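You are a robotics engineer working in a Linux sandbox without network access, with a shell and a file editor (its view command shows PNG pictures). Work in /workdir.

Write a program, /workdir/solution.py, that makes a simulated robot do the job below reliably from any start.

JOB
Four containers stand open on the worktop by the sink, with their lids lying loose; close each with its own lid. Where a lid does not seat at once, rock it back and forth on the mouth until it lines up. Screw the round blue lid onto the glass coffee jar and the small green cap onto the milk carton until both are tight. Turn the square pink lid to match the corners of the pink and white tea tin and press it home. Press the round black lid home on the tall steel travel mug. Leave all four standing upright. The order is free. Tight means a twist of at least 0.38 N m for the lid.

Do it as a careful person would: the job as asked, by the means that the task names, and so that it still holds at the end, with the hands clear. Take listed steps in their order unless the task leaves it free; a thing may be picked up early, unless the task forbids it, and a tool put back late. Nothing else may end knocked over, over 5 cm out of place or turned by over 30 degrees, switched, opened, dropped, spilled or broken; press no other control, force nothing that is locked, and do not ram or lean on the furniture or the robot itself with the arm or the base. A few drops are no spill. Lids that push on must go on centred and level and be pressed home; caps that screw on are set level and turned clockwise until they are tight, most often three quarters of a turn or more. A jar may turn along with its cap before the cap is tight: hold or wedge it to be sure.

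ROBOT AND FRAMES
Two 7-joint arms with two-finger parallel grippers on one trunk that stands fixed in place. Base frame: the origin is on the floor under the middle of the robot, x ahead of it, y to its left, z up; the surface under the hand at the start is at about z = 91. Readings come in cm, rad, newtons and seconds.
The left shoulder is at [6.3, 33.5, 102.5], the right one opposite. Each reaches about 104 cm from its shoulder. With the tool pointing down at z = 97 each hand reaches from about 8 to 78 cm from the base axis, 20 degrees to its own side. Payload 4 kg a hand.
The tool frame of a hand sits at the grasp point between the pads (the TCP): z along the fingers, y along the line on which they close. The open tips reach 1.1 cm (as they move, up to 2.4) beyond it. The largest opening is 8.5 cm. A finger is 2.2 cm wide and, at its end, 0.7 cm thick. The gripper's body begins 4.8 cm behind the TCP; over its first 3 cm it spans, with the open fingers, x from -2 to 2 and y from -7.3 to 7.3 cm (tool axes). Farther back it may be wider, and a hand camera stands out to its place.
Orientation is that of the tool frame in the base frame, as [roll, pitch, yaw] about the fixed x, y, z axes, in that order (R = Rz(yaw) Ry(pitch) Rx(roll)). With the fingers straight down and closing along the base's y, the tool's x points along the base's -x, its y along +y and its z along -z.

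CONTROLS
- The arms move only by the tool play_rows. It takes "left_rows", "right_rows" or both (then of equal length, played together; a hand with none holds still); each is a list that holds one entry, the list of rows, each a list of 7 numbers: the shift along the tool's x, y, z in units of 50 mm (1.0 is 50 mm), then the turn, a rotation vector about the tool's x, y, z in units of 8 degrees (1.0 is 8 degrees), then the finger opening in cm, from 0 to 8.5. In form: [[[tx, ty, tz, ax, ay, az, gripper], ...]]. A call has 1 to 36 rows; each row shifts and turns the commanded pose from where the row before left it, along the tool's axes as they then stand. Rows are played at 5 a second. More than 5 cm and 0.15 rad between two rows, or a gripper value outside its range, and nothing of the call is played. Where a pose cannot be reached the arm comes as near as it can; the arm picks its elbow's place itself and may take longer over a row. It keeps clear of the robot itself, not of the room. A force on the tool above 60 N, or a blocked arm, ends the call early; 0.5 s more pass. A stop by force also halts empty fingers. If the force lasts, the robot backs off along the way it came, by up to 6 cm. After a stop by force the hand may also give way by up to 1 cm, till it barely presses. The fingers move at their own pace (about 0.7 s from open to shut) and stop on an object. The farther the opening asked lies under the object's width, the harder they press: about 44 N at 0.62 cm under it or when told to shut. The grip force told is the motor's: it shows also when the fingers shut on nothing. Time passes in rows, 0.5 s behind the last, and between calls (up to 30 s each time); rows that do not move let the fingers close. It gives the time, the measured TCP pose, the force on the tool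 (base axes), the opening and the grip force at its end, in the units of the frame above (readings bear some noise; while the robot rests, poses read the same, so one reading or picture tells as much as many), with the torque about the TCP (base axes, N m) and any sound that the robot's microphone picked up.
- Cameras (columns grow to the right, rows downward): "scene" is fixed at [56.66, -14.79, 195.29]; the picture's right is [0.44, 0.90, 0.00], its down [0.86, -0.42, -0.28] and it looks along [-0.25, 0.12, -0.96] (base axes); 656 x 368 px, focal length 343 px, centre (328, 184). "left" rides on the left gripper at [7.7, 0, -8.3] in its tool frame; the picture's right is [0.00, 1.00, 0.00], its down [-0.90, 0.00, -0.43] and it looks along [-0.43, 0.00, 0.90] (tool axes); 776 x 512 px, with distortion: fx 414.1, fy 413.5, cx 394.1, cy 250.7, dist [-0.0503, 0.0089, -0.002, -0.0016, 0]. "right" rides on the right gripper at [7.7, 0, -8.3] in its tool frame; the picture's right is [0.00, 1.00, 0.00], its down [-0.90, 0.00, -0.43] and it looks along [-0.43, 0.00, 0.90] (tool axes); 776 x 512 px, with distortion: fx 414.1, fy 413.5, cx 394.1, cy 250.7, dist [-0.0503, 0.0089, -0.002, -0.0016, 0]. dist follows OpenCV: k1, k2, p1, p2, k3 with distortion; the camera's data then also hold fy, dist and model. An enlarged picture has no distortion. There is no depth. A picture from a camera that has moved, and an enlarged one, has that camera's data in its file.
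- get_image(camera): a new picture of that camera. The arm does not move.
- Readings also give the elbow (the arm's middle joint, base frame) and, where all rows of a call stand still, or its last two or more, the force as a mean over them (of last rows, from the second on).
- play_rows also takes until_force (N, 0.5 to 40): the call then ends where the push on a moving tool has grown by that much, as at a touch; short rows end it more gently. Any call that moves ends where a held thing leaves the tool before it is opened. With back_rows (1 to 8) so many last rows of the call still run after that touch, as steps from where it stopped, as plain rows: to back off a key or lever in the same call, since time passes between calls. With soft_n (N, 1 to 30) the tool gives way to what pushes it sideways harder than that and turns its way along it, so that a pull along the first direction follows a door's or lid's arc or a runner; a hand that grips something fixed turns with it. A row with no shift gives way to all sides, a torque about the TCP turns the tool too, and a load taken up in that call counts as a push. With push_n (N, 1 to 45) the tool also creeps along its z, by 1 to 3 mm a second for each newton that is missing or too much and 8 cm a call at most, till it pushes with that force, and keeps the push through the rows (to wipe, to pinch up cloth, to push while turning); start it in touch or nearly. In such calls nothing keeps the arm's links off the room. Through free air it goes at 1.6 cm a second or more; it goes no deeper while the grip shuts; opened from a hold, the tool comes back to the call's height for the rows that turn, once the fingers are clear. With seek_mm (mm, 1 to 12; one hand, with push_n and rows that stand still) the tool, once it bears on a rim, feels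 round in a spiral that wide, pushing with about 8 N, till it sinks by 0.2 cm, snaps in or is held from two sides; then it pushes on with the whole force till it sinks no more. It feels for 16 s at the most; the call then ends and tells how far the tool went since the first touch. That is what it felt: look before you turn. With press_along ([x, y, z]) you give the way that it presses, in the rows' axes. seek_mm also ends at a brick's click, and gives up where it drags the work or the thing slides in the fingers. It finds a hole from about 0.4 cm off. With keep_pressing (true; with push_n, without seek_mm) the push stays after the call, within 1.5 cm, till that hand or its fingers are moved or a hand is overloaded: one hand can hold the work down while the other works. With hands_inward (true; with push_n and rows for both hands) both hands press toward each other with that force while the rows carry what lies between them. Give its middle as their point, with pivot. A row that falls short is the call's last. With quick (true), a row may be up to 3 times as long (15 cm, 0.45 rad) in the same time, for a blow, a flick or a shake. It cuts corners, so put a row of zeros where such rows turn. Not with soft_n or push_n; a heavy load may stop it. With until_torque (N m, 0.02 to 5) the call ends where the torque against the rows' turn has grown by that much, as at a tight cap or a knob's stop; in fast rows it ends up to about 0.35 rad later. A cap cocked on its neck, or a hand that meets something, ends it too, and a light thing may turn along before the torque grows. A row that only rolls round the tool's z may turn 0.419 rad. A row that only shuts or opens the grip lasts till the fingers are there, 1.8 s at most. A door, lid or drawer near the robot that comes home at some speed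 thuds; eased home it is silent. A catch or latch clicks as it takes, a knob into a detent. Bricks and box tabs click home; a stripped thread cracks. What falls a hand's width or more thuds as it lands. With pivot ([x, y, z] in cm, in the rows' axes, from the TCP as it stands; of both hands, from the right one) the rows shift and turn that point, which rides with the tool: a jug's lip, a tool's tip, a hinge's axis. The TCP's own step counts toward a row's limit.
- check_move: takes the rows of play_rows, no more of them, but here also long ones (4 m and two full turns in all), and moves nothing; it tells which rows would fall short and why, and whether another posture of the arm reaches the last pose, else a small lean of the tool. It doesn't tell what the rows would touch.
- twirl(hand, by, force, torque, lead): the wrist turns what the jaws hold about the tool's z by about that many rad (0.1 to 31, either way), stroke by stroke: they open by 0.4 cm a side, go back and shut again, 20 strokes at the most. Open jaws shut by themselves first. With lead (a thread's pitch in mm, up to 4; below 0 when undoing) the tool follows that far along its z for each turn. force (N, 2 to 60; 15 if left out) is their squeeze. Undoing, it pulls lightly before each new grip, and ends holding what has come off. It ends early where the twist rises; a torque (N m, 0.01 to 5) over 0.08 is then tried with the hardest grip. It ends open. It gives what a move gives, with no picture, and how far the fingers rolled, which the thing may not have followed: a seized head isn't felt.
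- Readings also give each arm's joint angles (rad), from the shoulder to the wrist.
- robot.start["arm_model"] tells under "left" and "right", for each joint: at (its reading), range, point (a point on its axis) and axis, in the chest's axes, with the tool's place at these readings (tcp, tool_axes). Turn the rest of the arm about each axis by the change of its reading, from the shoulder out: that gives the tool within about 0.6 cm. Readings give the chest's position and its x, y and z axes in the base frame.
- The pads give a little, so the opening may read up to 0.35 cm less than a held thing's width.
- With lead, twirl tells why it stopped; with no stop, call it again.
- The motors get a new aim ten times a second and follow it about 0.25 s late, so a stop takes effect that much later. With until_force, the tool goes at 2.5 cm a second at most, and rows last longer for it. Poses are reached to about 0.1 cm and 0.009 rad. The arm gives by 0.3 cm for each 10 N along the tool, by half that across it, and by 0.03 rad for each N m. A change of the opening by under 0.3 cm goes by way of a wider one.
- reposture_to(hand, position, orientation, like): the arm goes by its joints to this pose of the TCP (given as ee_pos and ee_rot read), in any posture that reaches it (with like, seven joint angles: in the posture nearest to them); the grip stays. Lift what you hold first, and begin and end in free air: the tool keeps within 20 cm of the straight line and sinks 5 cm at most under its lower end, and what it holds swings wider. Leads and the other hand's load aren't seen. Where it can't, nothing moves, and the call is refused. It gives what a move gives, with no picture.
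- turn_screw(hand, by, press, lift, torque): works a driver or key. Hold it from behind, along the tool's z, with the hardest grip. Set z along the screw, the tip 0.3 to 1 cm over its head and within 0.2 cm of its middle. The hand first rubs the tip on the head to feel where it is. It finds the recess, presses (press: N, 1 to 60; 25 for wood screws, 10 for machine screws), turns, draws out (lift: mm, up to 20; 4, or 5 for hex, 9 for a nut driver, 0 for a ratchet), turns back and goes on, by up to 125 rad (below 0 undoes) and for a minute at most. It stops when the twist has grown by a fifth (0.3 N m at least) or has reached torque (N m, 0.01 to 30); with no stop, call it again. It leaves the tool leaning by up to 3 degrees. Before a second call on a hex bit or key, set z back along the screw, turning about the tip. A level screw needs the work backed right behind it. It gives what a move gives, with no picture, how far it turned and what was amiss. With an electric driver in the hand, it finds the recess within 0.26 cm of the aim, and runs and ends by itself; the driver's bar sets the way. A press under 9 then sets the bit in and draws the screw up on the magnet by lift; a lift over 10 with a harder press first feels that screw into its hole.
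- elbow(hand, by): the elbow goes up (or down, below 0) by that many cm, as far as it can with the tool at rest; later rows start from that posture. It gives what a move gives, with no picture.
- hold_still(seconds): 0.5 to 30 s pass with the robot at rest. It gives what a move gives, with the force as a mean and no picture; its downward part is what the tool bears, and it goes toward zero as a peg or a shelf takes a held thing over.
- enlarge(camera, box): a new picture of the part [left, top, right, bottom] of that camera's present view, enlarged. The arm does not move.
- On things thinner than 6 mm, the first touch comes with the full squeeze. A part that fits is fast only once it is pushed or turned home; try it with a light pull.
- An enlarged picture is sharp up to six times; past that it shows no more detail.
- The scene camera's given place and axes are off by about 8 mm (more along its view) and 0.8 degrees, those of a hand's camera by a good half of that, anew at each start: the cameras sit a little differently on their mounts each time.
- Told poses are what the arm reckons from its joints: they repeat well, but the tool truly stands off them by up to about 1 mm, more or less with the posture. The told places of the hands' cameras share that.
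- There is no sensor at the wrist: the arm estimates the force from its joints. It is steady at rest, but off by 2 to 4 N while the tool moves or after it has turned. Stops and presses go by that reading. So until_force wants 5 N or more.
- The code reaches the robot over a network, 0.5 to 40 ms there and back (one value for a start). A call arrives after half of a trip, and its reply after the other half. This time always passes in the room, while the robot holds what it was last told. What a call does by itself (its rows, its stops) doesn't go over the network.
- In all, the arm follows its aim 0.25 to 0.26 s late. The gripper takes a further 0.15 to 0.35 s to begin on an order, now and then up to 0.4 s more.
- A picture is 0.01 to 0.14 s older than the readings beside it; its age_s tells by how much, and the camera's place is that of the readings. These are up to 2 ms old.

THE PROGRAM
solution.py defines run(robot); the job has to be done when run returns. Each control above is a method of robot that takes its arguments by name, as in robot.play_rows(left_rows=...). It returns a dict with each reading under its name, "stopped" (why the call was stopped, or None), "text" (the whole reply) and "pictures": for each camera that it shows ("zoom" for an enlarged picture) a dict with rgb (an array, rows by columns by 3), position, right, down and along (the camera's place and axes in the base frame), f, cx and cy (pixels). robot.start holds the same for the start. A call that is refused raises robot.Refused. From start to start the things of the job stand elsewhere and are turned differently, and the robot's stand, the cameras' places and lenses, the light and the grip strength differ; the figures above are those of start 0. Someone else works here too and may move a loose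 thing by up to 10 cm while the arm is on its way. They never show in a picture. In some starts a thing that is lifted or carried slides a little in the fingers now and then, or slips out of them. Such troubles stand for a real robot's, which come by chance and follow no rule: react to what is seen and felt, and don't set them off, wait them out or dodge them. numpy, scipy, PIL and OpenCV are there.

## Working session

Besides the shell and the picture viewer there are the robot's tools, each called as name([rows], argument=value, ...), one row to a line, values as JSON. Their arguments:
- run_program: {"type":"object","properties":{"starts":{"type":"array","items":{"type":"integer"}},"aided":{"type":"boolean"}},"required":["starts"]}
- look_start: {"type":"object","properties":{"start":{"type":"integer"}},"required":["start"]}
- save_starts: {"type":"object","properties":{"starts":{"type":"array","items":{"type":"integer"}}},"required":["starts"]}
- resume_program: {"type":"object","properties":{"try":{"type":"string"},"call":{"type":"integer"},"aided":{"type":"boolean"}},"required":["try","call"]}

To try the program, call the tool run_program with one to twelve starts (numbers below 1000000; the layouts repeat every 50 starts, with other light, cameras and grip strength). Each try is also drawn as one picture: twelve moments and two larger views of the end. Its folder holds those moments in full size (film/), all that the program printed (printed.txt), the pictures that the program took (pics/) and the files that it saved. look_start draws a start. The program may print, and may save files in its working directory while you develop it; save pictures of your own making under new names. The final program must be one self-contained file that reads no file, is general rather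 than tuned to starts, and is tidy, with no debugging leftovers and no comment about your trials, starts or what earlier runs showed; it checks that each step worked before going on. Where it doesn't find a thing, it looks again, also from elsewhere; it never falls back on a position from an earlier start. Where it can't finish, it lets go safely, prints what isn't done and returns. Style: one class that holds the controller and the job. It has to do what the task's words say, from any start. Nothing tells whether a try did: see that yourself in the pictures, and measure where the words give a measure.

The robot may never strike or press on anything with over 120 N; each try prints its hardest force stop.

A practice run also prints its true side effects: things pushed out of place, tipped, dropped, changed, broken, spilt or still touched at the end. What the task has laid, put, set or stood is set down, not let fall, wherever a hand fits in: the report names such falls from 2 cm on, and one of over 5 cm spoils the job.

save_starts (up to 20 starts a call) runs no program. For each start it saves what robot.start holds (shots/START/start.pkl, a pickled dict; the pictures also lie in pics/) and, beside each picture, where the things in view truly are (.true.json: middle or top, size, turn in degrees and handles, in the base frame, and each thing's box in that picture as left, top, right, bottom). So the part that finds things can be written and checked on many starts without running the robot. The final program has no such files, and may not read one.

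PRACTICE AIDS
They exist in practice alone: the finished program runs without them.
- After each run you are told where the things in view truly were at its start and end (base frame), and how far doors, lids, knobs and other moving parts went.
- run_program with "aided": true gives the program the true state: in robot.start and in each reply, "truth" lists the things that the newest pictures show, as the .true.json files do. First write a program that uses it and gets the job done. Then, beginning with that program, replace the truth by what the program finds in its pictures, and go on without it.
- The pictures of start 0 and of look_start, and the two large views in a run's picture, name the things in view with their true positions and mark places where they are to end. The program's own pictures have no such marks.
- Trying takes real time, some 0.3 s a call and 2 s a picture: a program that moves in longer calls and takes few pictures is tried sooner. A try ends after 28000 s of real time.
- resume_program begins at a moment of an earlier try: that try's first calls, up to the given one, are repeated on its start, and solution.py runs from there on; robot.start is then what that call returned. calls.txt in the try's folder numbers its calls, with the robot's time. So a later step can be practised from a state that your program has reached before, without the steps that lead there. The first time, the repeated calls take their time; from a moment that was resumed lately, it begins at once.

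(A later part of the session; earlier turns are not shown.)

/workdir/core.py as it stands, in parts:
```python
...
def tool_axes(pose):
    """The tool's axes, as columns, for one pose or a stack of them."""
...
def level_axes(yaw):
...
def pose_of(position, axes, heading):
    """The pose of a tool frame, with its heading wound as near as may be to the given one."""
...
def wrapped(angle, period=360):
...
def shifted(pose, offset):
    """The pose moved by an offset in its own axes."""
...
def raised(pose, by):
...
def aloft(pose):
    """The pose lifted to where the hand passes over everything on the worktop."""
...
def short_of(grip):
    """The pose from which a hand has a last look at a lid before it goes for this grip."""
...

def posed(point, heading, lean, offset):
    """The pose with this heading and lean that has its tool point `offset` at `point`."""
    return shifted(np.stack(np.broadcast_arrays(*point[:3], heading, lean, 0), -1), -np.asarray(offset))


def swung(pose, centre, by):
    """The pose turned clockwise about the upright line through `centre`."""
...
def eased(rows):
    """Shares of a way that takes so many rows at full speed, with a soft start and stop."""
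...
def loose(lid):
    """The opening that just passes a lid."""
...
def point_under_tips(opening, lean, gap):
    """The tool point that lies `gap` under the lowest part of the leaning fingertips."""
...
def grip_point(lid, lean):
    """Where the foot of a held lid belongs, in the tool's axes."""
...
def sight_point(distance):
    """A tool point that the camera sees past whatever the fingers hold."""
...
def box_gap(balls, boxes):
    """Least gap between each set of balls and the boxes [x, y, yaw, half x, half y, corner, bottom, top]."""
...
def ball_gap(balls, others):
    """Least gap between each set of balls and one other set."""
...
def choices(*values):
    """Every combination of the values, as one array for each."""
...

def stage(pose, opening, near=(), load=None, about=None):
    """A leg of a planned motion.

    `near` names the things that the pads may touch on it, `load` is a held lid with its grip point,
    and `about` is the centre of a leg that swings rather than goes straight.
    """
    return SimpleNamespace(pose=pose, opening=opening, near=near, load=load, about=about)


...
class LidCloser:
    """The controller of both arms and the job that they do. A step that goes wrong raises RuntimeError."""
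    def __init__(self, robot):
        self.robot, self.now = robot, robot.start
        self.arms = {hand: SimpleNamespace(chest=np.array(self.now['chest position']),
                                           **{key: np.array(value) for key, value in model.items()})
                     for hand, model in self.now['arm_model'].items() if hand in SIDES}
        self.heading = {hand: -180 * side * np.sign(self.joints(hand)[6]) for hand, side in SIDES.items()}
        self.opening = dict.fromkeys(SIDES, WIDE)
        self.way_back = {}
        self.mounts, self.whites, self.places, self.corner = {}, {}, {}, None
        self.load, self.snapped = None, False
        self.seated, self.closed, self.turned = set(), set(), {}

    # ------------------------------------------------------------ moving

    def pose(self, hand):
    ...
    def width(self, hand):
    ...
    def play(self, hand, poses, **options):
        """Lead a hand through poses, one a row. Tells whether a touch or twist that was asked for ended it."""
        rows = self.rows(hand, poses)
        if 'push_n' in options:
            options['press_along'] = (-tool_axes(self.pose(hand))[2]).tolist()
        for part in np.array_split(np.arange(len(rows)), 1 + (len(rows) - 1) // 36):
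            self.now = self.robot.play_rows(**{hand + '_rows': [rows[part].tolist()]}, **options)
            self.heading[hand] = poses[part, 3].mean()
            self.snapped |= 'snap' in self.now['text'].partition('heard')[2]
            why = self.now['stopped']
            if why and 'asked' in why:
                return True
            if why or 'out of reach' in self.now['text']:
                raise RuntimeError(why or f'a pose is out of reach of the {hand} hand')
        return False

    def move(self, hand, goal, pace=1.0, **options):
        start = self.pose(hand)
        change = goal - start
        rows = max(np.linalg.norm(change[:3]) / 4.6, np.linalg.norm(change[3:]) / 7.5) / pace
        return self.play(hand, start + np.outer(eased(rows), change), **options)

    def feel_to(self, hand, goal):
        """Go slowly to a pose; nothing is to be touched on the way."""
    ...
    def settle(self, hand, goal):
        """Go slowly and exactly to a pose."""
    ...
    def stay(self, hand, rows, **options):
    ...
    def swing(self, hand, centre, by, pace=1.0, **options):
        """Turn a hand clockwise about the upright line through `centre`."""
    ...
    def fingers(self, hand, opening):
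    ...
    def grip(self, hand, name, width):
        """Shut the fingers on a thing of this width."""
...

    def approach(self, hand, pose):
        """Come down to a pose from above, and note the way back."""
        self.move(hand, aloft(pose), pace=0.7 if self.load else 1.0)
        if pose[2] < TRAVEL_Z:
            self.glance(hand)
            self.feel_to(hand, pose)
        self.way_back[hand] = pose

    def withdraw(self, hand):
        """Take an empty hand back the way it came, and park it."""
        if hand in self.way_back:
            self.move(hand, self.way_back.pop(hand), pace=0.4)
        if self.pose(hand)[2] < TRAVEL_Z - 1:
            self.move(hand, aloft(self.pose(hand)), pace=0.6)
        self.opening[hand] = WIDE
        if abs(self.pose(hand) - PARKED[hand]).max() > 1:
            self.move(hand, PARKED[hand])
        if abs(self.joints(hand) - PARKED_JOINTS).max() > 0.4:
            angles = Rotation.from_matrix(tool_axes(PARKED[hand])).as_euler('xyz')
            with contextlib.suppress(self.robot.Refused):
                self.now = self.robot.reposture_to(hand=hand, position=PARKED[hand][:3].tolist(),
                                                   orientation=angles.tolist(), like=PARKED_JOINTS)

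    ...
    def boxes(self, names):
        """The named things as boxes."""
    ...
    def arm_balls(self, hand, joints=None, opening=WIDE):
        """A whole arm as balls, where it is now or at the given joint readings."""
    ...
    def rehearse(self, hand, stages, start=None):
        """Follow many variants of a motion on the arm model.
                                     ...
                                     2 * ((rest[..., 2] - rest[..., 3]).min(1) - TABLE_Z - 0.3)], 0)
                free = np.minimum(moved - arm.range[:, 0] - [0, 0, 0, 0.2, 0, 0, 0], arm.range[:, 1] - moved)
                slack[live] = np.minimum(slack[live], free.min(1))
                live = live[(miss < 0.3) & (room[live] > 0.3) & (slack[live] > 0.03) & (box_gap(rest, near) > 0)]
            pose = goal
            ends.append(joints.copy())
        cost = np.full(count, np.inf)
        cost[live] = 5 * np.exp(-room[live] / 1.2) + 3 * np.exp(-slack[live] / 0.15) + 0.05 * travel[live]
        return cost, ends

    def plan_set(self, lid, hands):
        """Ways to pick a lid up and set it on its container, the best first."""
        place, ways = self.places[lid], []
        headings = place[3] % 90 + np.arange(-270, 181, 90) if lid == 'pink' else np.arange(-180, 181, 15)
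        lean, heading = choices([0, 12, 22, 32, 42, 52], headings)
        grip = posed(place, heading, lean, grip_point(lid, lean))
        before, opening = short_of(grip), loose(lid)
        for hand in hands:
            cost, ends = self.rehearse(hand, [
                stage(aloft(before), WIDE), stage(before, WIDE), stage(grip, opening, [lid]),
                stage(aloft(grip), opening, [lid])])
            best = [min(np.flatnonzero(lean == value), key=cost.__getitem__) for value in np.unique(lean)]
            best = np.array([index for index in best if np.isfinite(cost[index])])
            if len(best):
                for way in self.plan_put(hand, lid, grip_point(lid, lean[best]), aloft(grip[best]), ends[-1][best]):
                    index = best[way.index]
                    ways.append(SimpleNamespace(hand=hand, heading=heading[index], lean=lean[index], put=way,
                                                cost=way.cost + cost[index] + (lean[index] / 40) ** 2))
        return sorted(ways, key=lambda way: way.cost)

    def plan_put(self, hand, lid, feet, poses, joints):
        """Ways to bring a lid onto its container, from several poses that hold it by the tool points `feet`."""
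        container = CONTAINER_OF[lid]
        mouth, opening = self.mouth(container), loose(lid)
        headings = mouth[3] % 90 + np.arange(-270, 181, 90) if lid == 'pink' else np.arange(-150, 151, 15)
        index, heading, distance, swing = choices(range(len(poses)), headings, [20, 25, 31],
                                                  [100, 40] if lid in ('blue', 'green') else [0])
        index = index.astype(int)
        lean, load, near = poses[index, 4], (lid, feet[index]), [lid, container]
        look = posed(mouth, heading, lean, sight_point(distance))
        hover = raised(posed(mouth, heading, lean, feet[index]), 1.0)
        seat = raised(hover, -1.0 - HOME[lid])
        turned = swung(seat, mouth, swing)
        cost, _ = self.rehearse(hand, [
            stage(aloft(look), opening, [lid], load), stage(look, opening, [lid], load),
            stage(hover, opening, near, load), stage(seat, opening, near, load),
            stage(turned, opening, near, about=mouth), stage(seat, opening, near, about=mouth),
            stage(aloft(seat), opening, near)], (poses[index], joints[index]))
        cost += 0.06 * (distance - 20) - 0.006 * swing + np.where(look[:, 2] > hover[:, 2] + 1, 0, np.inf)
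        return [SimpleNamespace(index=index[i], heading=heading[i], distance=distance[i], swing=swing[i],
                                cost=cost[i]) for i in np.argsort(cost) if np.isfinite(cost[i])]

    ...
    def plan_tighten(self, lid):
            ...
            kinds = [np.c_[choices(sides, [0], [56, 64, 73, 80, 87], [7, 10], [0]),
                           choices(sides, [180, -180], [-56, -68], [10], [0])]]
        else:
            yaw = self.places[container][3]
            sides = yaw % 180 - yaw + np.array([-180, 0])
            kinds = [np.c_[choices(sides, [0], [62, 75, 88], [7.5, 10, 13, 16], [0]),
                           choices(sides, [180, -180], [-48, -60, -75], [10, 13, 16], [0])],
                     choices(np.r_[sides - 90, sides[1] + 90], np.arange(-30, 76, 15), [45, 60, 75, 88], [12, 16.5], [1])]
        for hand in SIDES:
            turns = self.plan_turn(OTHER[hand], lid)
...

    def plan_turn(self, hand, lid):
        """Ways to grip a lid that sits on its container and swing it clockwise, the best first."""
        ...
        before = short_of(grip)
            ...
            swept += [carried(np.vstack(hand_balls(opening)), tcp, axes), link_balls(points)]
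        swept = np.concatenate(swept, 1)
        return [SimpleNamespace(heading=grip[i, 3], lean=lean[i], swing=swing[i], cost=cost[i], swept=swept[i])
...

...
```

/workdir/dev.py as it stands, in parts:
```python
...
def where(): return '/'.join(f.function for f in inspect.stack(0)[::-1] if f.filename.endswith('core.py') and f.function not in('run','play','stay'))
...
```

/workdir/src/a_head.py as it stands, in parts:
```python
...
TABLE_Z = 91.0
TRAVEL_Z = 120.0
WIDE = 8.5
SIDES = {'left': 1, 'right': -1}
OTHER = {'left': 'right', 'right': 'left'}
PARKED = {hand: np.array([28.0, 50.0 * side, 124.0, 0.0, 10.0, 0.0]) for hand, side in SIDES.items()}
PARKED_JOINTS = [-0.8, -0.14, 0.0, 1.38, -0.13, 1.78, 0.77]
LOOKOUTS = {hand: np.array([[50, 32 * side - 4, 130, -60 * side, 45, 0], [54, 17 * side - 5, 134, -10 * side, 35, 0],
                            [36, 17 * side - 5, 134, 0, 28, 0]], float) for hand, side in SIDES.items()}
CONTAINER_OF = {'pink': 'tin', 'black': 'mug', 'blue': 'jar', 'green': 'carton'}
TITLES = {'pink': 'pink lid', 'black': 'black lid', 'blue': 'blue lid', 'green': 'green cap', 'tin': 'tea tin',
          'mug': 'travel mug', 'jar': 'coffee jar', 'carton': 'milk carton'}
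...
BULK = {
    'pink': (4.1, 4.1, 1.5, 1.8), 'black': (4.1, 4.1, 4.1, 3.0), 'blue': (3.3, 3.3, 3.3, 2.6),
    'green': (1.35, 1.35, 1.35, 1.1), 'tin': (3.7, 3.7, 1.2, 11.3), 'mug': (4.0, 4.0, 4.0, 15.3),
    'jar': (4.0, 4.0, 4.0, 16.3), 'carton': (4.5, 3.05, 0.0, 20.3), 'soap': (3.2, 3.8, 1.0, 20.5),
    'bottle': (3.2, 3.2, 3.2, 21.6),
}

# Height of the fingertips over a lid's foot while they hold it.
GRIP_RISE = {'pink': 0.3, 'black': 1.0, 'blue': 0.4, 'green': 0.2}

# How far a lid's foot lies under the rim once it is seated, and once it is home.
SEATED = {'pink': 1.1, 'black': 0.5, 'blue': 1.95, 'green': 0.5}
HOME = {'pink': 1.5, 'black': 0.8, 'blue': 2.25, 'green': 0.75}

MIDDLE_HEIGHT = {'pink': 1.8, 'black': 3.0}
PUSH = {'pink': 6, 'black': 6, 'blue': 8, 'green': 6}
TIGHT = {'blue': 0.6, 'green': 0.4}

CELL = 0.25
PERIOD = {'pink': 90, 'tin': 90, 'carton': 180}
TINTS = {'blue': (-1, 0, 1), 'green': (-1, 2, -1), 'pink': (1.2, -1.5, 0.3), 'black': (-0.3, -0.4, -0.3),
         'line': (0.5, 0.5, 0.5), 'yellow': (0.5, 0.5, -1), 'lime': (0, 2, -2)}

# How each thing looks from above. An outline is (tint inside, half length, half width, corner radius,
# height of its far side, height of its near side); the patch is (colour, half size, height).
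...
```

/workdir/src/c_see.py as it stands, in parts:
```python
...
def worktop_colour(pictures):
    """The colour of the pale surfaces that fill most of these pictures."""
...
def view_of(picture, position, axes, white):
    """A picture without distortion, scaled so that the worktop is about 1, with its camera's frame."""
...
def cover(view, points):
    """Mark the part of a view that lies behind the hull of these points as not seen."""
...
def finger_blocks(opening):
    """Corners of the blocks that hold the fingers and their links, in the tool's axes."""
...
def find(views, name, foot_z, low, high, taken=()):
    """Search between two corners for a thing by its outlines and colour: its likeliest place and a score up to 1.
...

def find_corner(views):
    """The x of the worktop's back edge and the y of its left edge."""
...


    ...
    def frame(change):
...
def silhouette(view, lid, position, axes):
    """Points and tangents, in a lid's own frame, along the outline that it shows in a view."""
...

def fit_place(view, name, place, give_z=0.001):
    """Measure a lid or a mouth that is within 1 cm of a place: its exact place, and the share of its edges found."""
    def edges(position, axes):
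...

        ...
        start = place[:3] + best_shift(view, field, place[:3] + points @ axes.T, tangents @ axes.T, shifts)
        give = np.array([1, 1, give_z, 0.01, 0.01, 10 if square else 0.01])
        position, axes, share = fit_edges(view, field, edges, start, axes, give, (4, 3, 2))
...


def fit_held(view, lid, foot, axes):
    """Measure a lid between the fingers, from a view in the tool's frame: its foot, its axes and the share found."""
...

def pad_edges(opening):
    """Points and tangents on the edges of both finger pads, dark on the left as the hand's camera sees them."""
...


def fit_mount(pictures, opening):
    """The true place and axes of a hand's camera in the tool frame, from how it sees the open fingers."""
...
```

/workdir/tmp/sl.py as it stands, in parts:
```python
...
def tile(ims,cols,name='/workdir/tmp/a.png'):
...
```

```bash
cd /workdir && cp -r src tmp/src_v1 && python - <<'E'
p='src/a_head.py'; s=open(p).read()
a=s.index("# Height of the fingertips over"); b=s.index("CELL = 0.25")
s=s[:a]+'''# Height of the fingertips over a lid's foot while they hold it.
GRIP_RISE = {'pink': 0.3, 'black': 0.9, 'blue': 0.4, 'green': 0.2}

# The light push (N) that seats a lid, and how far its foot then lies under the rim; the same once it is home.
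PUSH = {'pink': 6, 'black': 6, 'blue': 8, 'green': 6}
SEATED = {'pink': 1.2, 'black': 0.6, 'blue': 1.95, 'green': 0.45}
HOME = {'pink': 1.5, 'black': 0.8, 'blue': 2.25, 'green': 0.7}

# The screw lids, the twist (N m) that makes them tight, and the least turn after which a level one grows snug.
SCREWED = ('blue', 'green')
TIGHT = 0.38
SNUG_TURN = 230

# Scores of a search from which a find is likely or sure, and the share of its edges that makes a fit good.
LIKELY, SURE, GOOD_FIT = 0.33, 0.6, 0.38

'''+s[b:]
open(p,'w').write(s)

p='src/b_arm.py'; s=open(p).read()
s=s.replace('''def posed(point, heading, lean, offset):
    """The pose with this heading and lean that has its tool point `offset` at `point`."""
    return shifted(np.stack(np.broadcast_arrays(*point[:3], heading, lean, 0), -1), -np.asarray(offset))''','''def posed(point, heading, lean, offset, bank=0):
    """The pose with these angles that has its tool point `offset` at `point`."""
    return shifted(np.stack(np.broadcast_arrays(*point[:3], heading, lean, bank), -1), -np.asarray(offset))''')
open(p,'w').write(s)

p='src/d_move.py'; s=open(p).read()
s=s.replace('''        self.load, self.snapped = None, False
        self.seated, self.closed, self.turned = set(), set(), {}
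''','''        self.load, self.snapped = None, False
        self.fallen, self.seated, self.closed = set(), set(), set()
        self.turned, self.carton_yaw = {}, None
        self.variety, self.random = 0.0, np.random.default_rng(0)
''')
a=s.index("            why = self.now['stopped']"); b=s.index("    def move(self")
s=s[:a]+'''            self.check_load()
            why = self.now['stopped']
            if why and 'asked' in why:
                return True
            short = (abs(self.pose(hand) - poses[part[-1]]) > [1, 1, 3, 4, 4, 4]).any()
            if why or (short and 'out of reach' in self.now['text']):
                raise RuntimeError(why or f'a pose is out of reach of the {hand} hand')
        return False

    def loaded(self, hand):
        return self.load is not None and self.load.hand == hand

    def check_load(self):
        if self.load and self.width(self.load.hand) < 2 * BULK[self.load.lid][0] - 0.5:
            self.fallen.add(self.load.lid)
            self.load = None
            raise RuntimeError('it slipped out of the fingers')

'''+s[b:]
a=s.index("    def approach(self"); b=s.index("        if abs(self.pose(hand) - PARKED")
s=s[:a]+'''    def approach(self, hand, pose):
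        """Come down to a pose from above, after a glance at what stands below."""
        self.move(hand, aloft(pose), pace=0.7 if self.load else 1.0)
        if pose[2] < TRAVEL_Z:
            self.glance(hand)
            self.feel_to(hand, pose)

    def withdraw(self, hand):
        """Take a hand back the way it came, and park it. An empty hand opens first."""
        if not self.loaded(hand):
            self.fingers(hand, min(WIDE, self.opening[hand] + 2.6))
        if hand in self.way_back:
            self.move(hand, self.way_back.pop(hand), pace=0.4)
        if self.pose(hand)[2] < TRAVEL_Z - 1:
            self.move(hand, aloft(self.pose(hand)), pace=0.6)
        if not self.loaded(hand):
            self.opening[hand] = WIDE
'''+s[b:]
open(p,'w').write(s)

p='src/e_plan.py'; s=open(p).read()
s=s.replace("        return cost, ends\n","        return cost + self.variety * self.random.random(count), ends\n")
s=s.replace("def plan_set(self, lid, hands):","def plan_set(self, lid):").replace("for hand in hands:","for hand in SIDES:")
a=s.index("        index, heading, distance, swing = choices"); b=s.index("    def plan_turn(")
s=s[:a]+'''        index, heading, distance = choices(range(len(poses)), headings, [20, 25, 31])
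        index = index.astype(int)
        lean, load, near = poses[index, 4], (lid, feet[index]), [lid, container]
        look = posed(mouth, heading, lean, sight_point(distance))
        hover = raised(posed(mouth, heading, lean, feet[index]), 1.0)
        seat = raised(hover, -1.0 - HOME[lid])
        turned = swung(seat, mouth, FIRST_TURN * (lid == 'green'))
        cost, _ = self.rehearse(hand, [
            stage(aloft(look), opening, [lid], load), stage(look, opening, [lid], load),
            stage(hover, opening, near, load), stage(seat, opening, near, load),
            stage(turned, opening, near, about=mouth), stage(aloft(turned), opening, near)],
            (poses[index], joints[index]))
        cost += 0.06 * (distance - 20) + np.where(look[:, 2] > hover[:, 2] + 1, 0, np.inf)
        return ranked(cost, index=index, heading=heading, distance=distance)

    def plan_down(self):
        """Ways to set the held lid down on a free part of the worktop, the best first."""
        lid, (back, left) = self.load.lid, self.corner
        x, y, heading = choices(back - np.arange(32, 53, 5), left - np.arange(11, 56, 4), np.arange(-90, 91, 45))
        pose = posed([x, y, TABLE_Z], heading, self.holding_at(np.zeros(4))[4], self.load.foot)
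        cost, _ = self.rehearse(self.load.hand, [stage(goal, loose(lid), load=(lid, self.load.foot))
                                                 for goal in (aloft(pose), pose)])
        place = np.c_[x, y, np.full(len(x), TABLE_Z), heading]
        room = box_gap(place[:, None] * [1, 1, 1, 0], self.boxes(self.places))
        return ranked(cost + 8 * np.exp(-room / 5), pose=pose, place=place)

    def plan_handover(self):
        """Ways for the free hand to take the held lid from its other side, the best first."""
        giver, lid = self.load.hand, self.load.lid
        side, lean = SIDES[giver], self.holding_at(np.zeros(4))[4]
        x, y, z, turn, bank = choices([38, 48, 58], [-8, 0, 8], [124, 134], [-25, 0, 25], [-65, -45, -25, 25, 45, 65])
        foot = self.load.foot + BULK[lid][3] * self.load.axes[:, 2]
        give = posed([x, y, z], turn - 90 * side, 90 + lean, foot, bank)
        take = posed([x, y, z], turn + 90 * side, 90, grip_point(lid, 0), 90 * np.sign(bank) - bank)
        cost = (self.rehearse(giver, [stage(give, WIDE), stage(shifted(give, [0, 0, -7]), WIDE)])[0]
                + self.rehearse(OTHER[giver], [stage(shifted(take, [0, 0, -8]), WIDE), stage(take, WIDE)])[0])
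        return ranked(cost, give=give, take=take)

    def hold_poses(self, container, side, roll, lean, height):
        """The poses that lead a hand to a container from the direction `side`: over it, before it and round it."""
        place = self.places[container]
        side = side + (place[3] if container == 'carton' else 0)
        short = 2.9 if container == 'carton' else np.maximum(0.072 * (73 - abs(lean)), 0)
        spots = [place[0] + 1j * place[1] - np.exp(1j * np.radians(side)) * (short + back) for back in (3, 3, 0)]
        return [posed([spot.real, spot.imag, TABLE_Z + rise], side + roll, lean, np.zeros(3))
                for spot, rise in zip(spots, (BULK[container][3] + 5, height, height))]

    def plan_hold(self, hand, lid, turns):
        """Ways to hold a container with this hand that leave room for one of the other hand's `turns`."""
        container = CONTAINER_OF[lid]
        if container == 'jar':
            sides = np.arange(-140, 141, 10)
            holds = np.c_[choices(sides, [0], [56, 64, 73, 80, 87], [7, 10]),
                          choices(sides, [180, -180], [-56, -68], [10])]
        else:
            sides = np.array([-180, 0]) - self.places[container][3] // 180 * 180
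            holds = np.c_[choices(sides, [0], [62, 75, 88], [7.5, 10, 13, 16]),
                          choices(sides, [180, -180], [-48, -60, -75], [10, 13, 16])]
        poses, (_, _, lean, height) = self.hold_poses(container, *holds), holds
        cost, ends = self.rehearse(hand, [stage(pose, WIDE, [container, lid]) for pose in (aloft(poses[0]), *poses)])
        cost += 0.03 * height + 1.0 * (lean < 0) + 0.1 * np.maximum(73 - abs(lean), 0) * (container == 'jar')
        swept, turn_cost = np.array([turn.swept for turn in turns]), np.array([turn.cost for turn in turns])
        ways = ranked(cost, hold=holds.T, joints=ends[-1])[:60]
        for way in ways:
            room = ball_gap(swept, self.arm_balls(hand, way.joints))
            costs = turn_cost + np.where(room > 1, 9 * np.exp(-room / 1.4), np.inf)
            way.hand, way.turn, way.cost = hand, turns[costs.argmin()], way.cost + costs.min()
        return [way for way in ways if np.isfinite(way.cost)]

    def plan_tighten(self, lid):
        """Ways to hold a container and turn its lid, the best first. The carton may have to `spin` for them."""
        place, ways = self.places[CONTAINER_OF[lid]], []
        yaw = place[3]
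        for hand in SIDES:
            turns = self.plan_turn(OTHER[hand], lid)
            for spin in range(0, 180 if lid == 'green' else 1, 15) if turns else ():
                place[3] = yaw - spin
                for way in self.plan_hold(hand, lid, turns):
                    way.spin, way.cost = spin, way.cost + 2.0 * (spin > 0) + spin / 120
                    ways.append(way)
            place[3] = yaw
        return sorted(ways, key=lambda way: way.cost)

'''+s[b:]
a=s.index("        swept = np.concatenate(swept, 1)")
s=s[:a]+'''        return ranked(cost, hand=[hand] * len(cost), heading=grip[:, 3], lean=lean, swing=swing,
                      swept=np.concatenate(swept, 1))

    def mouth(self, container):
        return self.places[container] + [0, 0, BULK[container][3], 0]

    def grip_pose(self, lid, heading, lean):
        place = self.places[lid]
        square = wrapped(place[3] - heading, PERIOD[lid]) if lid in PERIOD else 0
        return posed(place, heading + square, lean, grip_point(lid, lean))

    def holding_at(self, place):
        """The pose that holds the load level at a place."""
        axes = level_axes(place[3]) @ self.load.axes.T
        return pose_of(place[:3] - axes @ self.load.foot, axes, place[3])
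'''
open(p,'w').write(s)

p='src/b_arm.py'; s=open(p).read()
s=s.replace('''def stage(pose''','''def ranked(cost, **columns):
    """The variants that have a finite cost, the cheapest first, each with its entry of every column."""
    return [SimpleNamespace(cost=cost[i], **{name: column[i] for name, column in columns.items()})
            for i in np.argsort(cost) if np.isfinite(cost[i])]


def cheapest(ways, task):
    if not ways:
        raise RuntimeError(f'there is no way to {task}')
    return min(ways, key=lambda way: way.cost)


def stage(pose''')
open(p,'w').write(s)
p='src/a_head.py'; s=open(p).read()
s=s.replace("SNUG_TURN = 230\n","SNUG_TURN = 230\n\n# The small cap gets this much of a turn as soon as it is seated, so that it cannot be jogged off.\nFIRST_TURN = 50\n")
open(p,'w').write(s)
E
cat > src/f_look.py <<'E'

    # ------------------------------------------------------------ looking

    def shoot(self, hand):
        """A picture by a resting hand's camera, with that hand's pose and opening."""
        self.now = self.robot.hold_still(seconds=0.5)
        self.check_load()
        return self.robot.get_image(camera=hand)['pictures'][hand], self.pose(hand), self.width(hand)

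    def view(self, hand, picture, pose, width):
        """A hand's picture as a view without its fingers and its load, which is measured on the way."""
        view = view_of(picture, *self.mounts[hand], self.whites[hand])
        for block in finger_blocks(width):
            cover(view, block)
        if self.loaded(hand):
            self.measure_load(view)
        axes = tool_axes(pose)
        view.position, view.axes = pose[:3] + axes @ view.position, axes @ view.axes
        return view

    def look(self, hand):
        return self.view(hand, *self.shoot(hand))

    def measure_load(self, view):
        """See how the held lid lies in the fingers, from a view in the tool's frame."""
        load = self.load
        foot, _, share = fit_held(view, load.lid, load.foot, load.axes)
        if share > SURE:
            change = (foot - load.foot) * [1, 0, 1]
            load.foot = load.foot + change * (1 if np.linalg.norm(change) > 0.3 else 0.3)
        cover(view, load.foot + 1.03 * silhouette(view, load.lid, load.foot, load.axes)[0] @ load.axes.T)

    def note(self, name, place):
        """Keep a thing's new place. A seated lid and its container go together."""
        yaw = self.places.get(name, place)[3]
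        self.places[name] = np.r_[place[:3], yaw + wrapped(place[3] - yaw, 180)]
        for lid in self.seated:
            if name in (lid, CONTAINER_OF[lid]):
                self.places[lid][:2] = self.places[CONTAINER_OF[lid]][:2] = place[:2]

    def survey(self):
        """Look over the worktop with both hands; from other places too, if something is missing."""
        views = []
        for aside in (0, 1):
            for hand, side in SIDES.items():
                shots = []
                for pose in LOOKOUTS[hand] + aside * np.array([4, -9 * side, 0, 15 * side, -6, 0]):
                    self.move(hand, pose)
                    shots.append(self.shoot(hand))
                self.withdraw(hand)
                if hand not in self.mounts:
                    pictures, _, widths = zip(*shots)
                    self.whites[hand] = worktop_colour(pictures)
                    self.mounts[hand] = fit_mount(pictures, np.mean(widths))[:2]
                views += [self.view(hand, *shot) for shot in shots]
            if self.corner is None:
                self.corner = find_corner(views)
            if self.identify(views):
                break

    def identify(self, views):
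        """Find the things in a survey's views, the plainest first. Tells whether all were found."""
        found, missing = {}, []

        def search(name, levels, least):
            place, score = max((find(views, name, level, self.corner - [64, 66], self.corner - 2, spots_of(found, name))
                                for level in levels), key=lambda hit: hit[1])
            if score > least:
                found[name] = place
                self.note(name, place)
            return score > least

        missing += [name for name in ('carton', 'soap', 'bottle') if not search(name, [TABLE_Z], LIKELY)]
        astray = []
        for lid in ('green', 'black', 'pink', 'blue'):
            if not (self.load and self.load.lid == lid):
                self.seated, was_seated = self.seated - {lid}, lid in self.seated
                if search(lid, [TABLE_Z], SURE):
                    self.closed.discard(lid)
                elif was_seated:
                    self.seated.add(lid)
                else:
                    astray.append(lid)
            top = lid if lid in self.seated else CONTAINER_OF[lid]
            if lid != 'green' and not search(top, [self.places[lid][2] if top == lid else TABLE_Z], LIKELY):
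                missing.append(top)
        missing += [lid for lid in astray if not search(lid, TABLE_Z + np.arange(0, 21, 1.5), 0.45)]
        return not missing

    def search_near(self, view, name, reach):
        """The likeliest place of a thing within `reach` of where it was, and its score."""
        known = self.places[name]
        others = {other: place for other, place in self.places.items() if np.linalg.norm((place - known)[:2]) > 2}
        return find([view], name, known[2], known[:2] - reach, known[:2] + reach, spots_of(others, name))

    def glance(self, hand):
        """Make sure that nothing in a hand's view has been moved."""
        view = self.look(hand)
        hidden = {lid if lid == 'green' else CONTAINER_OF[lid] for lid in self.seated}
        for name in TITLES:
            if name in self.places and name not in hidden:
                place, score = self.search_near(view, name, 11)
                if (score > SURE and np.linalg.norm((place - self.places[name])[:2]) > 1.5
                        and fit_place(view, name, place)[1] > SURE):
                    raise RuntimeError(f'the {TITLES[name]} has been moved')

    def locate(self, view, name):
        """Measure a thing from close by."""
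        known = self.places[name]
        perched = name in CONTAINER_OF and name not in self.seated and known[2] > TABLE_Z + 0.5
        place, share = fit_place(view, name, known, perched)
        if share < SURE:
            place, share = max((place, share), fit_place(view, name, self.search_near(view, name, 2)[0], perched),
                               key=lambda fit: fit[1])
        if share < GOOD_FIT:
            raise RuntimeError(f'the {TITLES[name]} is not where it was')
        self.note(name, place)
E
cat > src/g_job.py <<'E'

    # ------------------------------------------------------------ carrying lids

    def reach_for(self, hand, lid, heading, lean):
        """Bring a hand to just short of a lid."""
        self.approach(hand, short_of(self.grip_pose(lid, heading, lean)))
        return self.look(hand)

    def take(self, hand, lid, heading, lean):
        """Grip a lid by its rim, from just short of it."""
        pose = self.grip_pose(lid, heading, lean)
        self.way_back[hand] = short_of(pose)
        self.fingers(hand, loose(lid))
        self.settle(hand, raised(pose, BULK[lid][3]))
        self.settle(hand, pose)
        self.grip(hand, lid, 2 * BULK[lid][0])

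    def pick(self, lid):
        """Pick a lid up, in a grip that suits its container. Tells whether it is the right way up."""
        way = cheapest(self.plan_set(lid), 'bring it to its container')
        view = self.reach_for(way.hand, lid, way.heading, way.lean)
        self.locate(view, lid)
        upright = not (lid in self.fallen and upside_down(view, lid, self.places[lid]))
        self.take(way.hand, lid, way.heading, way.lean)
        pose, place = self.pose(way.hand), self.places.pop(lid)
        axes = tool_axes(pose)
        self.load = SimpleNamespace(hand=way.hand, lid=lid, axes=axes.T @ level_axes(pose[3]),
                                    foot=(place[:3] - pose[:3]) @ axes * [1, 0, 1])
        del self.way_back[way.hand]
        self.move(way.hand, aloft(pose), pace=0.6)
        return upright

    def release(self, place):
        hand, lid = self.load.hand, self.load.lid
        self.load, self.places[lid] = None, np.array(place)
        self.fingers(hand, loose(lid))

    def set_down(self):
        """Set the held lid down on the worktop."""
        hand, way = self.load.hand, cheapest(self.plan_down(), 'set it down')
        self.move(hand, aloft(way.pose), pace=0.7)
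        self.glance(hand)
        if not self.move(hand, raised(self.holding_at(way.place), 1), until_force=9):
            self.move(hand, raised(self.holding_at(way.place), -0.6), pace=0.04, until_force=6)
        self.release(way.place)
        self.withdraw(hand)

    def turn_over(self):
        """Pass the held lid to the other hand, which takes it from the other side, and set it down."""
        giver, lid = self.load.hand, self.load.lid
        taker = OTHER[giver]
        self.withdraw(giver)
        self.look(giver)
        way = cheapest(self.plan_handover(), 'turn it over')
        self.move(giver, way.give, pace=0.7)
        self.settle(giver, way.give)
        self.way_back[taker] = shifted(way.take, [0, 0, -8])
        self.opening[taker] = loose(lid)
        self.move(taker, self.way_back[taker])
        self.settle(taker, shifted(way.take, [0, 0, -BULK[lid][3] - 0.5]))
        self.move(taker, way.take, pace=0.05, until_force=15)
        self.grip(taker, lid, 2 * BULK[lid][0])
        self.load = SimpleNamespace(hand=taker, lid=lid, axes=np.diag([1.0, -1, -1]), foot=grip_point(lid, 0))
        self.fingers(giver, loose(lid))
        self.move(taker, self.way_back.pop(taker), pace=0.3)
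        self.withdraw(giver)
        self.withdraw(taker)
        self.set_down()

    # ------------------------------------------------------------ seating and pressing

    def depth(self):
        """How far the held lid's foot is under the rim of its container."""
        foot = shifted(self.pose(self.load.hand), self.load.foot)
        return self.mouth(CONTAINER_OF[self.load.lid])[2] - foot[2]

    def put(self):
        """Set the held lid on its container, centred and level, and let go of it."""
        hand, lid = self.load.hand, self.load.lid
        container, lean = CONTAINER_OF[lid], self.pose(hand)[4]
        way = cheapest(self.plan_put(hand, lid, self.load.foot[None], self.pose(hand)[None], self.joints(hand)[None]),
                       'bring it to its container')
        lookout = posed(self.mouth(container), way.heading, lean, sight_point(way.distance))
        self.approach(hand, lookout)
        for _ in range(2):
            self.locate(self.look(hand), container)
            mouth = self.mouth(container)
            mouth[3] = way.heading + (wrapped(mouth[3] - way.heading, PERIOD[lid]) if lid in PERIOD else 0)
            if self.seat(mouth):
                break
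            self.move(hand, raised(self.holding_at(mouth), 1.5), pace=0.3)
            self.move(hand, lookout, pace=0.5)
        else:
            raise RuntimeError('it does not seat')
        self.places[lid], self.load = mouth - [0, 0, SEATED[lid], 0], None
        self.seated.add(lid)
        self.turned[lid] = 0
        if lid == 'green':
            self.swing(hand, mouth, FIRST_TURN, pace=0.6, push_n=PUSH[lid], until_torque=0.7)
            self.turned[lid] = mouth[3] - self.pose(hand)[3]
        self.fingers(hand, loose(lid))

    def seat(self, mouth):
        """Lower the held lid onto a mouth, and rock it if it catches. Tells whether it went in."""
        hand, lid = self.load.hand, self.load.lid
        self.feel_to(hand, raised(self.holding_at(mouth), 1.0))
        self.look(hand)
        self.settle(hand, raised(self.holding_at(mouth), 0.4))
        self.snapped = False
        self.move(hand, raised(self.holding_at(mouth), -SEATED[lid]), pace=0.04, until_force=6)
        self.stay(hand, 5, push_n=PUSH[lid])
        for tilt in ([0, 4, 0], [0, 0, 4], [5, 3, 3]):
            if self.snapped or self.depth() > 0.7 * SEATED[lid]:
                break
            self.rock(tilt)
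        return self.snapped or 0.7 * SEATED[lid] < self.depth() < HOME[lid] + 0.6

    def rock(self, tilt):
        """Rock the held lid back and forth about its middle, under a light push."""
        hand, foot = self.load.hand, self.load.foot
        middle = shifted(self.pose(hand), foot)
        sway = np.outer(np.sin(np.linspace(0, 4 * np.pi, 17)), [0, 0, 0, *tilt])
        self.play(hand, shifted(middle + sway, -foot), push_n=PUSH[self.load.lid])

    def press(self, hand, lid):
        """Press a seated lid home with the shut fingertips: in its middle, and round that if need be."""
        pose, foot = self.pose(hand), self.mouth(CONTAINER_OF[lid]) - [0, 0, HOME[lid], 0]
        home = raised(posed(foot, pose[3], pose[4], point_under_tips(0.5, pose[4], 0)), BULK[lid][3])
        self.move(hand, np.r_[pose[:2], home[2] + 2, pose[3:]], pace=0.4)
        self.fingers(hand, 0.5)
        for x, y in ((0, 0), (1.5, 0), (-1.5, 0), (0, 1.5), (0, -1.5)):
            spot = home + [x, y, 0, 0, 0, 0]
            self.move(hand, raised(spot, 2), pace=0.4)
            self.move(hand, raised(spot, 0.7), until_force=8)
            self.stay(hand, 10, push_n=35)
            is_home = self.snapped or self.pose(hand)[2] < home[2]
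            self.move(hand, raised(self.pose(hand), 5), pace=0.4)
            if is_home:
                self.places[lid] = foot
                self.closed.add(lid)
                return
        self.seated.discard(lid)
        raise RuntimeError('it does not go home')

    # ------------------------------------------------------------ screwing

    def tighten(self, lid):
        """Hold a container with one hand and screw its lid tight with the other."""
        container = CONTAINER_OF[lid]
        for _ in range(3):
            way = cheapest(self.plan_tighten(lid), f'hold the {TITLES[container]}')
            if not way.spin:
                break
            if self.carton_yaw is None:
                self.carton_yaw = self.places['carton'][3]
            self.spin_carton(self.places['carton'][3] - way.spin)
        else:
            raise RuntimeError('the milk carton does not turn to where a hand can hold it')
        holder, turn = way.hand, way.turn
        self.approach(holder, self.hold_poses(container, *way.hold)[0])
        self.locate(self.look(holder), lid)
        _, before, hold = self.hold_poses(container, *way.hold)
        self.feel_to(holder, before)
        self.way_back[holder] = before
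        self.settle(holder, hold)
        self.grip(holder, container, 7.7 if container == 'jar' else 6.0)
        self.locate(self.reach_for(turn.hand, lid, turn.heading, turn.lean), lid)
        self.take(turn.hand, lid, turn.heading, turn.lean)
        self.screw(turn.hand, lid, turn.swing)
        if self.turned[lid] < 0.7 * SNUG_TURN:
            self.unscrew(turn.hand, lid, turn.swing)
            raise RuntimeError('it went on askew')
        self.closed.add(lid)

    def screw(self, hand, lid, swing):
        """Turn a gripped lid stroke by stroke, until it has clearly borne the twist that makes it tight."""
        centre, start, last = self.places[lid], self.pose(hand), 0
        for _ in range(8 + int(300 / swing)):
            self.grip(hand, lid, 2 * BULK[lid][0])
            if self.swing(hand, centre, swing, pace=0.5, push_n=PUSH[lid], until_torque=TIGHT + 0.3):
                self.swing(hand, centre, 7, pace=0.3)
            by, twist = start[3] - self.pose(hand)[3], self.twist(hand, centre)
            self.turned[lid] += by
            self.fingers(hand, loose(lid))
            twist -= self.twist(hand, centre)
            parts = eased(abs(by) / 7.5)
            self.play(hand, swung(np.tile(start, (len(parts), 1)), centre, by * (1 - parts)))
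            if twist > TIGHT + 0.25 or min(twist, last) > TIGHT:
                return
            last = twist
        raise RuntimeError('it does not grow tight')

    def unscrew(self, hand, lid, swing):
        """Turn a lid back until it lies loose on its mouth."""
        for _ in range(2 + int(self.turned[lid] / swing)):
            self.swing(hand, self.places[lid], swing)
            self.grip(hand, lid, 2 * BULK[lid][0])
            self.swing(hand, self.places[lid], -swing, pace=0.5)
            self.fingers(hand, loose(lid))
        self.seated.discard(lid)

    def spin_carton(self, yaw):
        """Turn the carton on the spot to this yaw, by its cap, which takes it along once it is snug."""
        way = cheapest(self.plan_turn('left', 'green') + self.plan_turn('right', 'green'), 'reach the green cap')
        hand, clockwise = way.hand, yaw < self.places['carton'][3]
        heading = way.heading if clockwise else way.heading - way.swing
        view = self.reach_for(hand, 'green', heading, way.lean)
        for _ in range(4 + int(450 / way.swing)):
            place, score = self.search_near(view, 'carton', 2)
            if score < LIKELY:
                raise RuntimeError('the milk carton is not where it was')
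            self.note('carton', place)
            rest = (self.places['carton'][3] - yaw) * (1 if clockwise else -1)
            if rest < 6:
                self.withdraw(hand)
                return
            by = min(rest + max(SNUG_TURN - self.turned['green'], 0), way.swing) * (1 if clockwise else -1)
            self.locate(view, 'green')
            self.take(hand, 'green', heading, way.lean)
            self.places['carton'][3] -= by / 2
            self.swing(hand, self.places['green'], by, pace=0.5, **({'push_n': PUSH['green']} if clockwise else {}))
            self.turned['green'] += max(by, 0)
            self.fingers(hand, loose('green'))
            self.swing(hand, self.places['green'], -by)
            self.opening[hand] = WIDE
            self.move(hand, self.way_back.pop(hand), pace=0.4)
            view = self.look(hand)
        raise RuntimeError('the milk carton does not turn with its cap')

    # ------------------------------------------------------------ the job

    def done(self, lid):
        return lid in self.closed and not (lid == 'green' and self.carton_yaw is not None)

    def close(self, lid):
        """Do what is still to be done for one lid."""
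        for name in (lid, CONTAINER_OF[lid]):
            if name not in self.places:
                raise RuntimeError(f'the {TITLES[name]} is not to be found')
        if lid not in self.seated:
            if not self.pick(lid):
                self.turn_over()
                if not self.pick(lid):
                    raise RuntimeError('it lies upside down')
            hand = self.load.hand
            self.put()
            if lid not in SCREWED:
                self.press(hand, lid)
            self.withdraw(hand)
        if lid in SCREWED and lid not in self.closed:
            self.tighten(lid)
            self.clear()
        if lid == 'green' and self.carton_yaw is not None:
            self.spin_carton(self.carton_yaw)
            self.carton_yaw = None

    def clear(self):
        """Park both hands, first the one that came last."""
        order = list(self.way_back)
        for hand in sorted(SIDES, key=lambda hand: order.index(hand) if hand in order else 2, reverse=True):
            self.withdraw(hand)

    def regroup(self):
        """Get both hands empty and clear, and see how things stand. Tells whether that worked."""
        for _ in range(4):
            try:
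                self.clear()
                self.survey()
                if self.load:
                    self.set_down()
                return True
            except (RuntimeError, self.robot.Refused) as trouble:
                print(f'While clearing the hands: {trouble}.')
        return False

    def run(self):
        for hand, side in SIDES.items():
            self.move(hand, np.array([32, 36 * side, 122, 0.55 * self.heading[hand], 0, 0]))
            self.withdraw(hand)
        ready = self.regroup()
        for _, lid, again in itertools.product(range(2), CONTAINER_OF, range(3)):
            if ready and not self.done(lid):
                self.variety = 0.7 * again
                try:
                    self.close(lid)
                except (RuntimeError, self.robot.Refused) as trouble:
                    print(f'Trouble with the {TITLES[lid]}: {trouble}.')
                ready = self.regroup()
        for lid, container in CONTAINER_OF.items():
            if lid not in self.closed:
                print(f'Not done: the {TITLES[container]} is not closed with the {TITLES[lid]}.')
        if self.carton_yaw is not None:
            print('Not done: the milk carton is not turned back to how it stood.')


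def run(robot):
    LidCloser(robot).run()
E
python - <<'E'
p='/workdir/src/c_see.py'; s=open(p).read()
s=s.replace('''def fit_place(view, name, place, give_z=0.001):
    """Measure a lid or a mouth that is within 1 cm of a place: its exact place, and the share of its edges found."""''','''def fit_place(view, name, place, free_height=False):
    """Measure a lid or a mouth that is within 1 cm of a place: its exact place, and the share of its edges found."""''').replace("[1, 1, give_z, 0.01","[1, 1, 1 if free_height else 0.001, 0.01")
s=s.replace('''def find_corner(views):''','''def spots_of(places, name):
    """For each of these other things, its place and how near the named thing can come to it."""
    return [(place, BULK[other][1] + BULK[name][1] - 1) for other, place in places.items()]


def find_corner(views):''')
s=s.replace('''def pad_edges(opening):''','''def upside_down(view, lid, place):
    return False


def pad_edges(opening):''')
open(p,'w').write(s)
E
./build.sh
cat > tmp/plantest.py <<'E'
import sys,pickle,time,glob
sys.path.insert(0,'/workdir')
from core import *
np.set_printoptions(precision=1,suppress=True,linewidth=200)
st=pickle.load(open('/workdir/shots/0/start.pkl','rb'))
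L=pickle.load(open('/workdir/tmp/layouts.pkl','rb'))
SO={0:(67.8,-29.2),1:(77.8,-24.9),2:(81.5,-25),3:(77.8,-25.8),6:(72.8,-32.5),8:(77.8,-33.3),10:(80.2,-25),19:(81.8,-20),4:(72.8,-25),13:(77.8,-28)}
class T(LidCloser):
    def __init__(s): super().__init__(SimpleNamespace(start=st))
    def pose(s,h): return PARKED[h]
    def joints(s,h): return np.array(PARKED_JOINTS)
def layout(i):
    P={k:np.array([*L[i][k]['centre'][:2],91,L[i][k].get('yaw',0)]) for k in BULK if k in L[i]}
    x,y=P['pink'][:2]
    for k,d in(('blue',14),('green',28),('black',44)): P[k]=np.array([x-2,y+d,91,0])
    so=SO.get(i) or np.add(L[i]['washing-up liquid pump']['centre'][:2],(1.1,0))
    P['soap']=np.array([*so,91,0.]); P['bottle']=P['soap']+[4.2,20,0,0]
    return P,np.array((x+50,y+55))
def f(w,*ks): return ' '.join(f'{getattr(w,k):.0f}' for k in ks)
def test(t,tag):
    o=[]; t0=time.time()
    for lid,c in CONTAINER_OF.items():
        w=t.plan_set(lid) if 'set' in sys.argv else 0
        if w!=0: o.append(f"{lid[:3]} {w[0].hand[0]} {f(w[0],'lean','heading')}>{f(w[0].put,'heading','distance')} c{w[0].cost:.1f}" if w else lid+' NONE')
        t.places[lid]=t.mouth(c)-[0,0,HOME[lid],0]
        if lid in('blue','green'):
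            w=t.plan_tighten(lid)
            o.append(f"HOLD {w[0].hand[0]} {w[0].hold.astype(int).tolist()} T {f(w[0].turn,'lean','heading','swing')} s{w[0].spin} c{w[0].cost:.1f}" if w else 'HOLD NONE')
    print(tag,' | '.join(o),f'{time.time()-t0:.0f}s',flush=True)
if __name__=='__main__':
    t=T()
    t.places,t.corner=layout(0)
    for h in SIDES:
        for lean in(0,22,42):
            p=np.array([0,0,0,0,lean,0.]); t.load=SimpleNamespace(hand=h,lid='black',foot=grip_point('black',lean),axes=tool_axes(p).T)
            t0=time.time(); w=t.plan_handover(); print(h,lean,len(w),w and (w[0].give,w[0].take,w[0].cost),time.time()-t0)
            w=t.plan_down(); print('  down',len(w),w[0].place,w[0].cost)
    t.load=None
    for i in range(20):
        t.places,t.corner=layout(i); test(t,i)
E
python tmp/plantest.py
```

```text
1349 core.py
left 0 108 (array([ 48. ,   7.1, 124. , -90. ,  90. , -65. ]), array([ 48. ,   5.9, 124. ,  90. ,  90. , -25. ]), np.float64(1.3972491271616203)) 0.30513930320739746
  down 9 [43. 16. 91. 45.] 2.7828915250565096
left 22 75 (array([ 48.1,   7.4, 124. , -90. , 112. , -65. ]), array([ 48. ,   5.9, 124. ,  90. ,  90. , -25. ]), np.float64(1.2128716028183701)) 0.2948639392852783
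  down 15 [ 43.  16.  91. -90.] 2.5013654409579154
left 42 47 (array([ 57.8,   7.5, 133.8, -90. , 132. , -45. ]), array([ 58. ,   5.9, 134. ,  90. ,  90. , -45. ]), np.float64(1.276124302388816)) 0.28314733505249023
  down 16 [ 43.  16.  91. -90.] 2.1329312269255407
right 0 107 (array([ 48. ,  -7.1, 124. ,  90. ,  90. ,  65. ]), array([ 48. ,  -5.9, 124. , -90. ,  90. ,  25. ]), np.float64(1.399216958220778)) 0.3143434524536133
  down 26 [ 43. -28.  91. -45.] 2.4755699685899724
right 22 67 (array([ 48. ,  -7.4, 134. ,  90. , 112. ,  45. ]), array([ 48. ,  -5.9, 134. , -90. ,  90. ,  45. ]), np.float64(1.2567660357658945)) 0.3023650646209717
  down 33 [ 43. -28.  91.   0.] 2.03273773136132
right 42 39 (array([ 57.8,  -7.5, 133.8,  90. , 132. ,  45. ]), array([ 58. ,  -5.9, 134. , -90. ,  90. ,  45. ]), np.float64(1.2764982395343383)) 0.28624844551086426
  down 23 [ 43. -28.  91.  90.] 2.548096217018209
0 HOLD l [-110, 0, 87, 7] T 15 112 75 s0 c4.2 | HOLD r [0, 0, 62, 16] T 40 -22 75 s0 c5.0 4s
1 HOLD r [70, 0, 87, 10] T 28 -55 40 s0 c7.7 | HOLD l [0, 0, 75, 7] T 28 90 120 s0 c3.2 4s
2 HOLD l [-30, 0, 87, 7] T 15 8 75 s0 c4.0 | HOLD l [-180, 0, 88, 7] T 28 68 75 s0 c4.4 4s
3 HOLD l [-20, 0, 87, 7] T 15 5 40 s0 c4.3 | HOLD r [180, 0, 88, 7] T 28 8 75 s45 c6.1 4s
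4 HOLD r [80, 0, 73, 7] T 15 -85 40 s0 c5.3 | HOLD l [-180, 0, 62, 16] T 40 98 75 s0 c5.5 4s
5 HOLD r [0, 180, -68, 10] T 15 5 40 s0 c9.8 | HOLD l [180, 0, 75, 7] T 40 82 75 s135 c7.1 4s
6 HOLD l [-30, 0, 87, 7] T 15 8 75 s0 c4.1 | HOLD l [-180, 0, 88, 10] T 15 90 120 s60 c5.6 4s
7 HOLD l [-30, 0, 64, 7] T 0 -10 40 s0 c8.5 | HOLD l [-180, 0, 75, 7] T 28 105 120 s0 c3.5 4s
8 HOLD l [-30, 0, 80, 7] T 15 -10 40 s0 c4.5 | HOLD l [0, 0, 88, 7] T 52 68 75 s15 c6.4 4s
9 HOLD r [70, 0, 73, 7] T 15 -85 40 s0 c5.6 | HOLD l [180, -180, -60, 10] T 28 90 120 s60 c8.4 4s
10 HOLD l [-90, 0, 87, 10] T 40 65 40 s0 c5.9 | HOLD r [0, 0, 88, 7] T 40 -25 40 s0 c4.9 4s
11 HOLD r [70, 0, 64, 10] T 28 -70 40 s0 c8.3 | HOLD l [-180, 0, 75, 7] T 15 90 120 s60 c5.7 4s
12 HOLD l [-60, 0, 87, 7] T 0 -22 75 s0 c5.0 | HOLD l [-180, 0, 75, 7] T 15 90 120 s60 c5.6 4s
13 HOLD r [90, 0, 80, 7] T 15 -70 40 s0 c4.3 | HOLD l [0, 0, 62, 16] T 40 80 40 s0 c5.1 4s
14 HOLD l [-80, 0, 80, 10] T 28 95 40 s0 c5.5 | HOLD l [180, 0, 75, 7] T 28 68 75 s150 c7.0 4s
15 HOLD l [-100, 0, 87, 10] T 28 65 40 s0 c5.3 | HOLD r [0, 180, -60, 10] T 28 15 120 s0 c5.7 4s
16 HOLD l [-20, 0, 87, 7] T 15 5 40 s0 c7.6 | HOLD l [180, 0, 75, 7] T 28 90 120 s75 c7.0 3s
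17 HOLD r [100, 0, 87, 7] T 28 -38 75 s0 c4.6 | HOLD l [180, 0, 88, 7] T 40 68 75 s120 c6.7 4s
18 HOLD r [20, 0, 87, 7] T 15 20 40 s0 c5.7 | HOLD l [0, 0, 88, 7] T 28 75 120 s120 c6.2 3s
19 HOLD l [-20, 0, 87, 7] T 28 5 40 s0 c5.2 | HOLD l [-180, 0, 88, 7] T 64 65 40 s0 c7.9 3s
```

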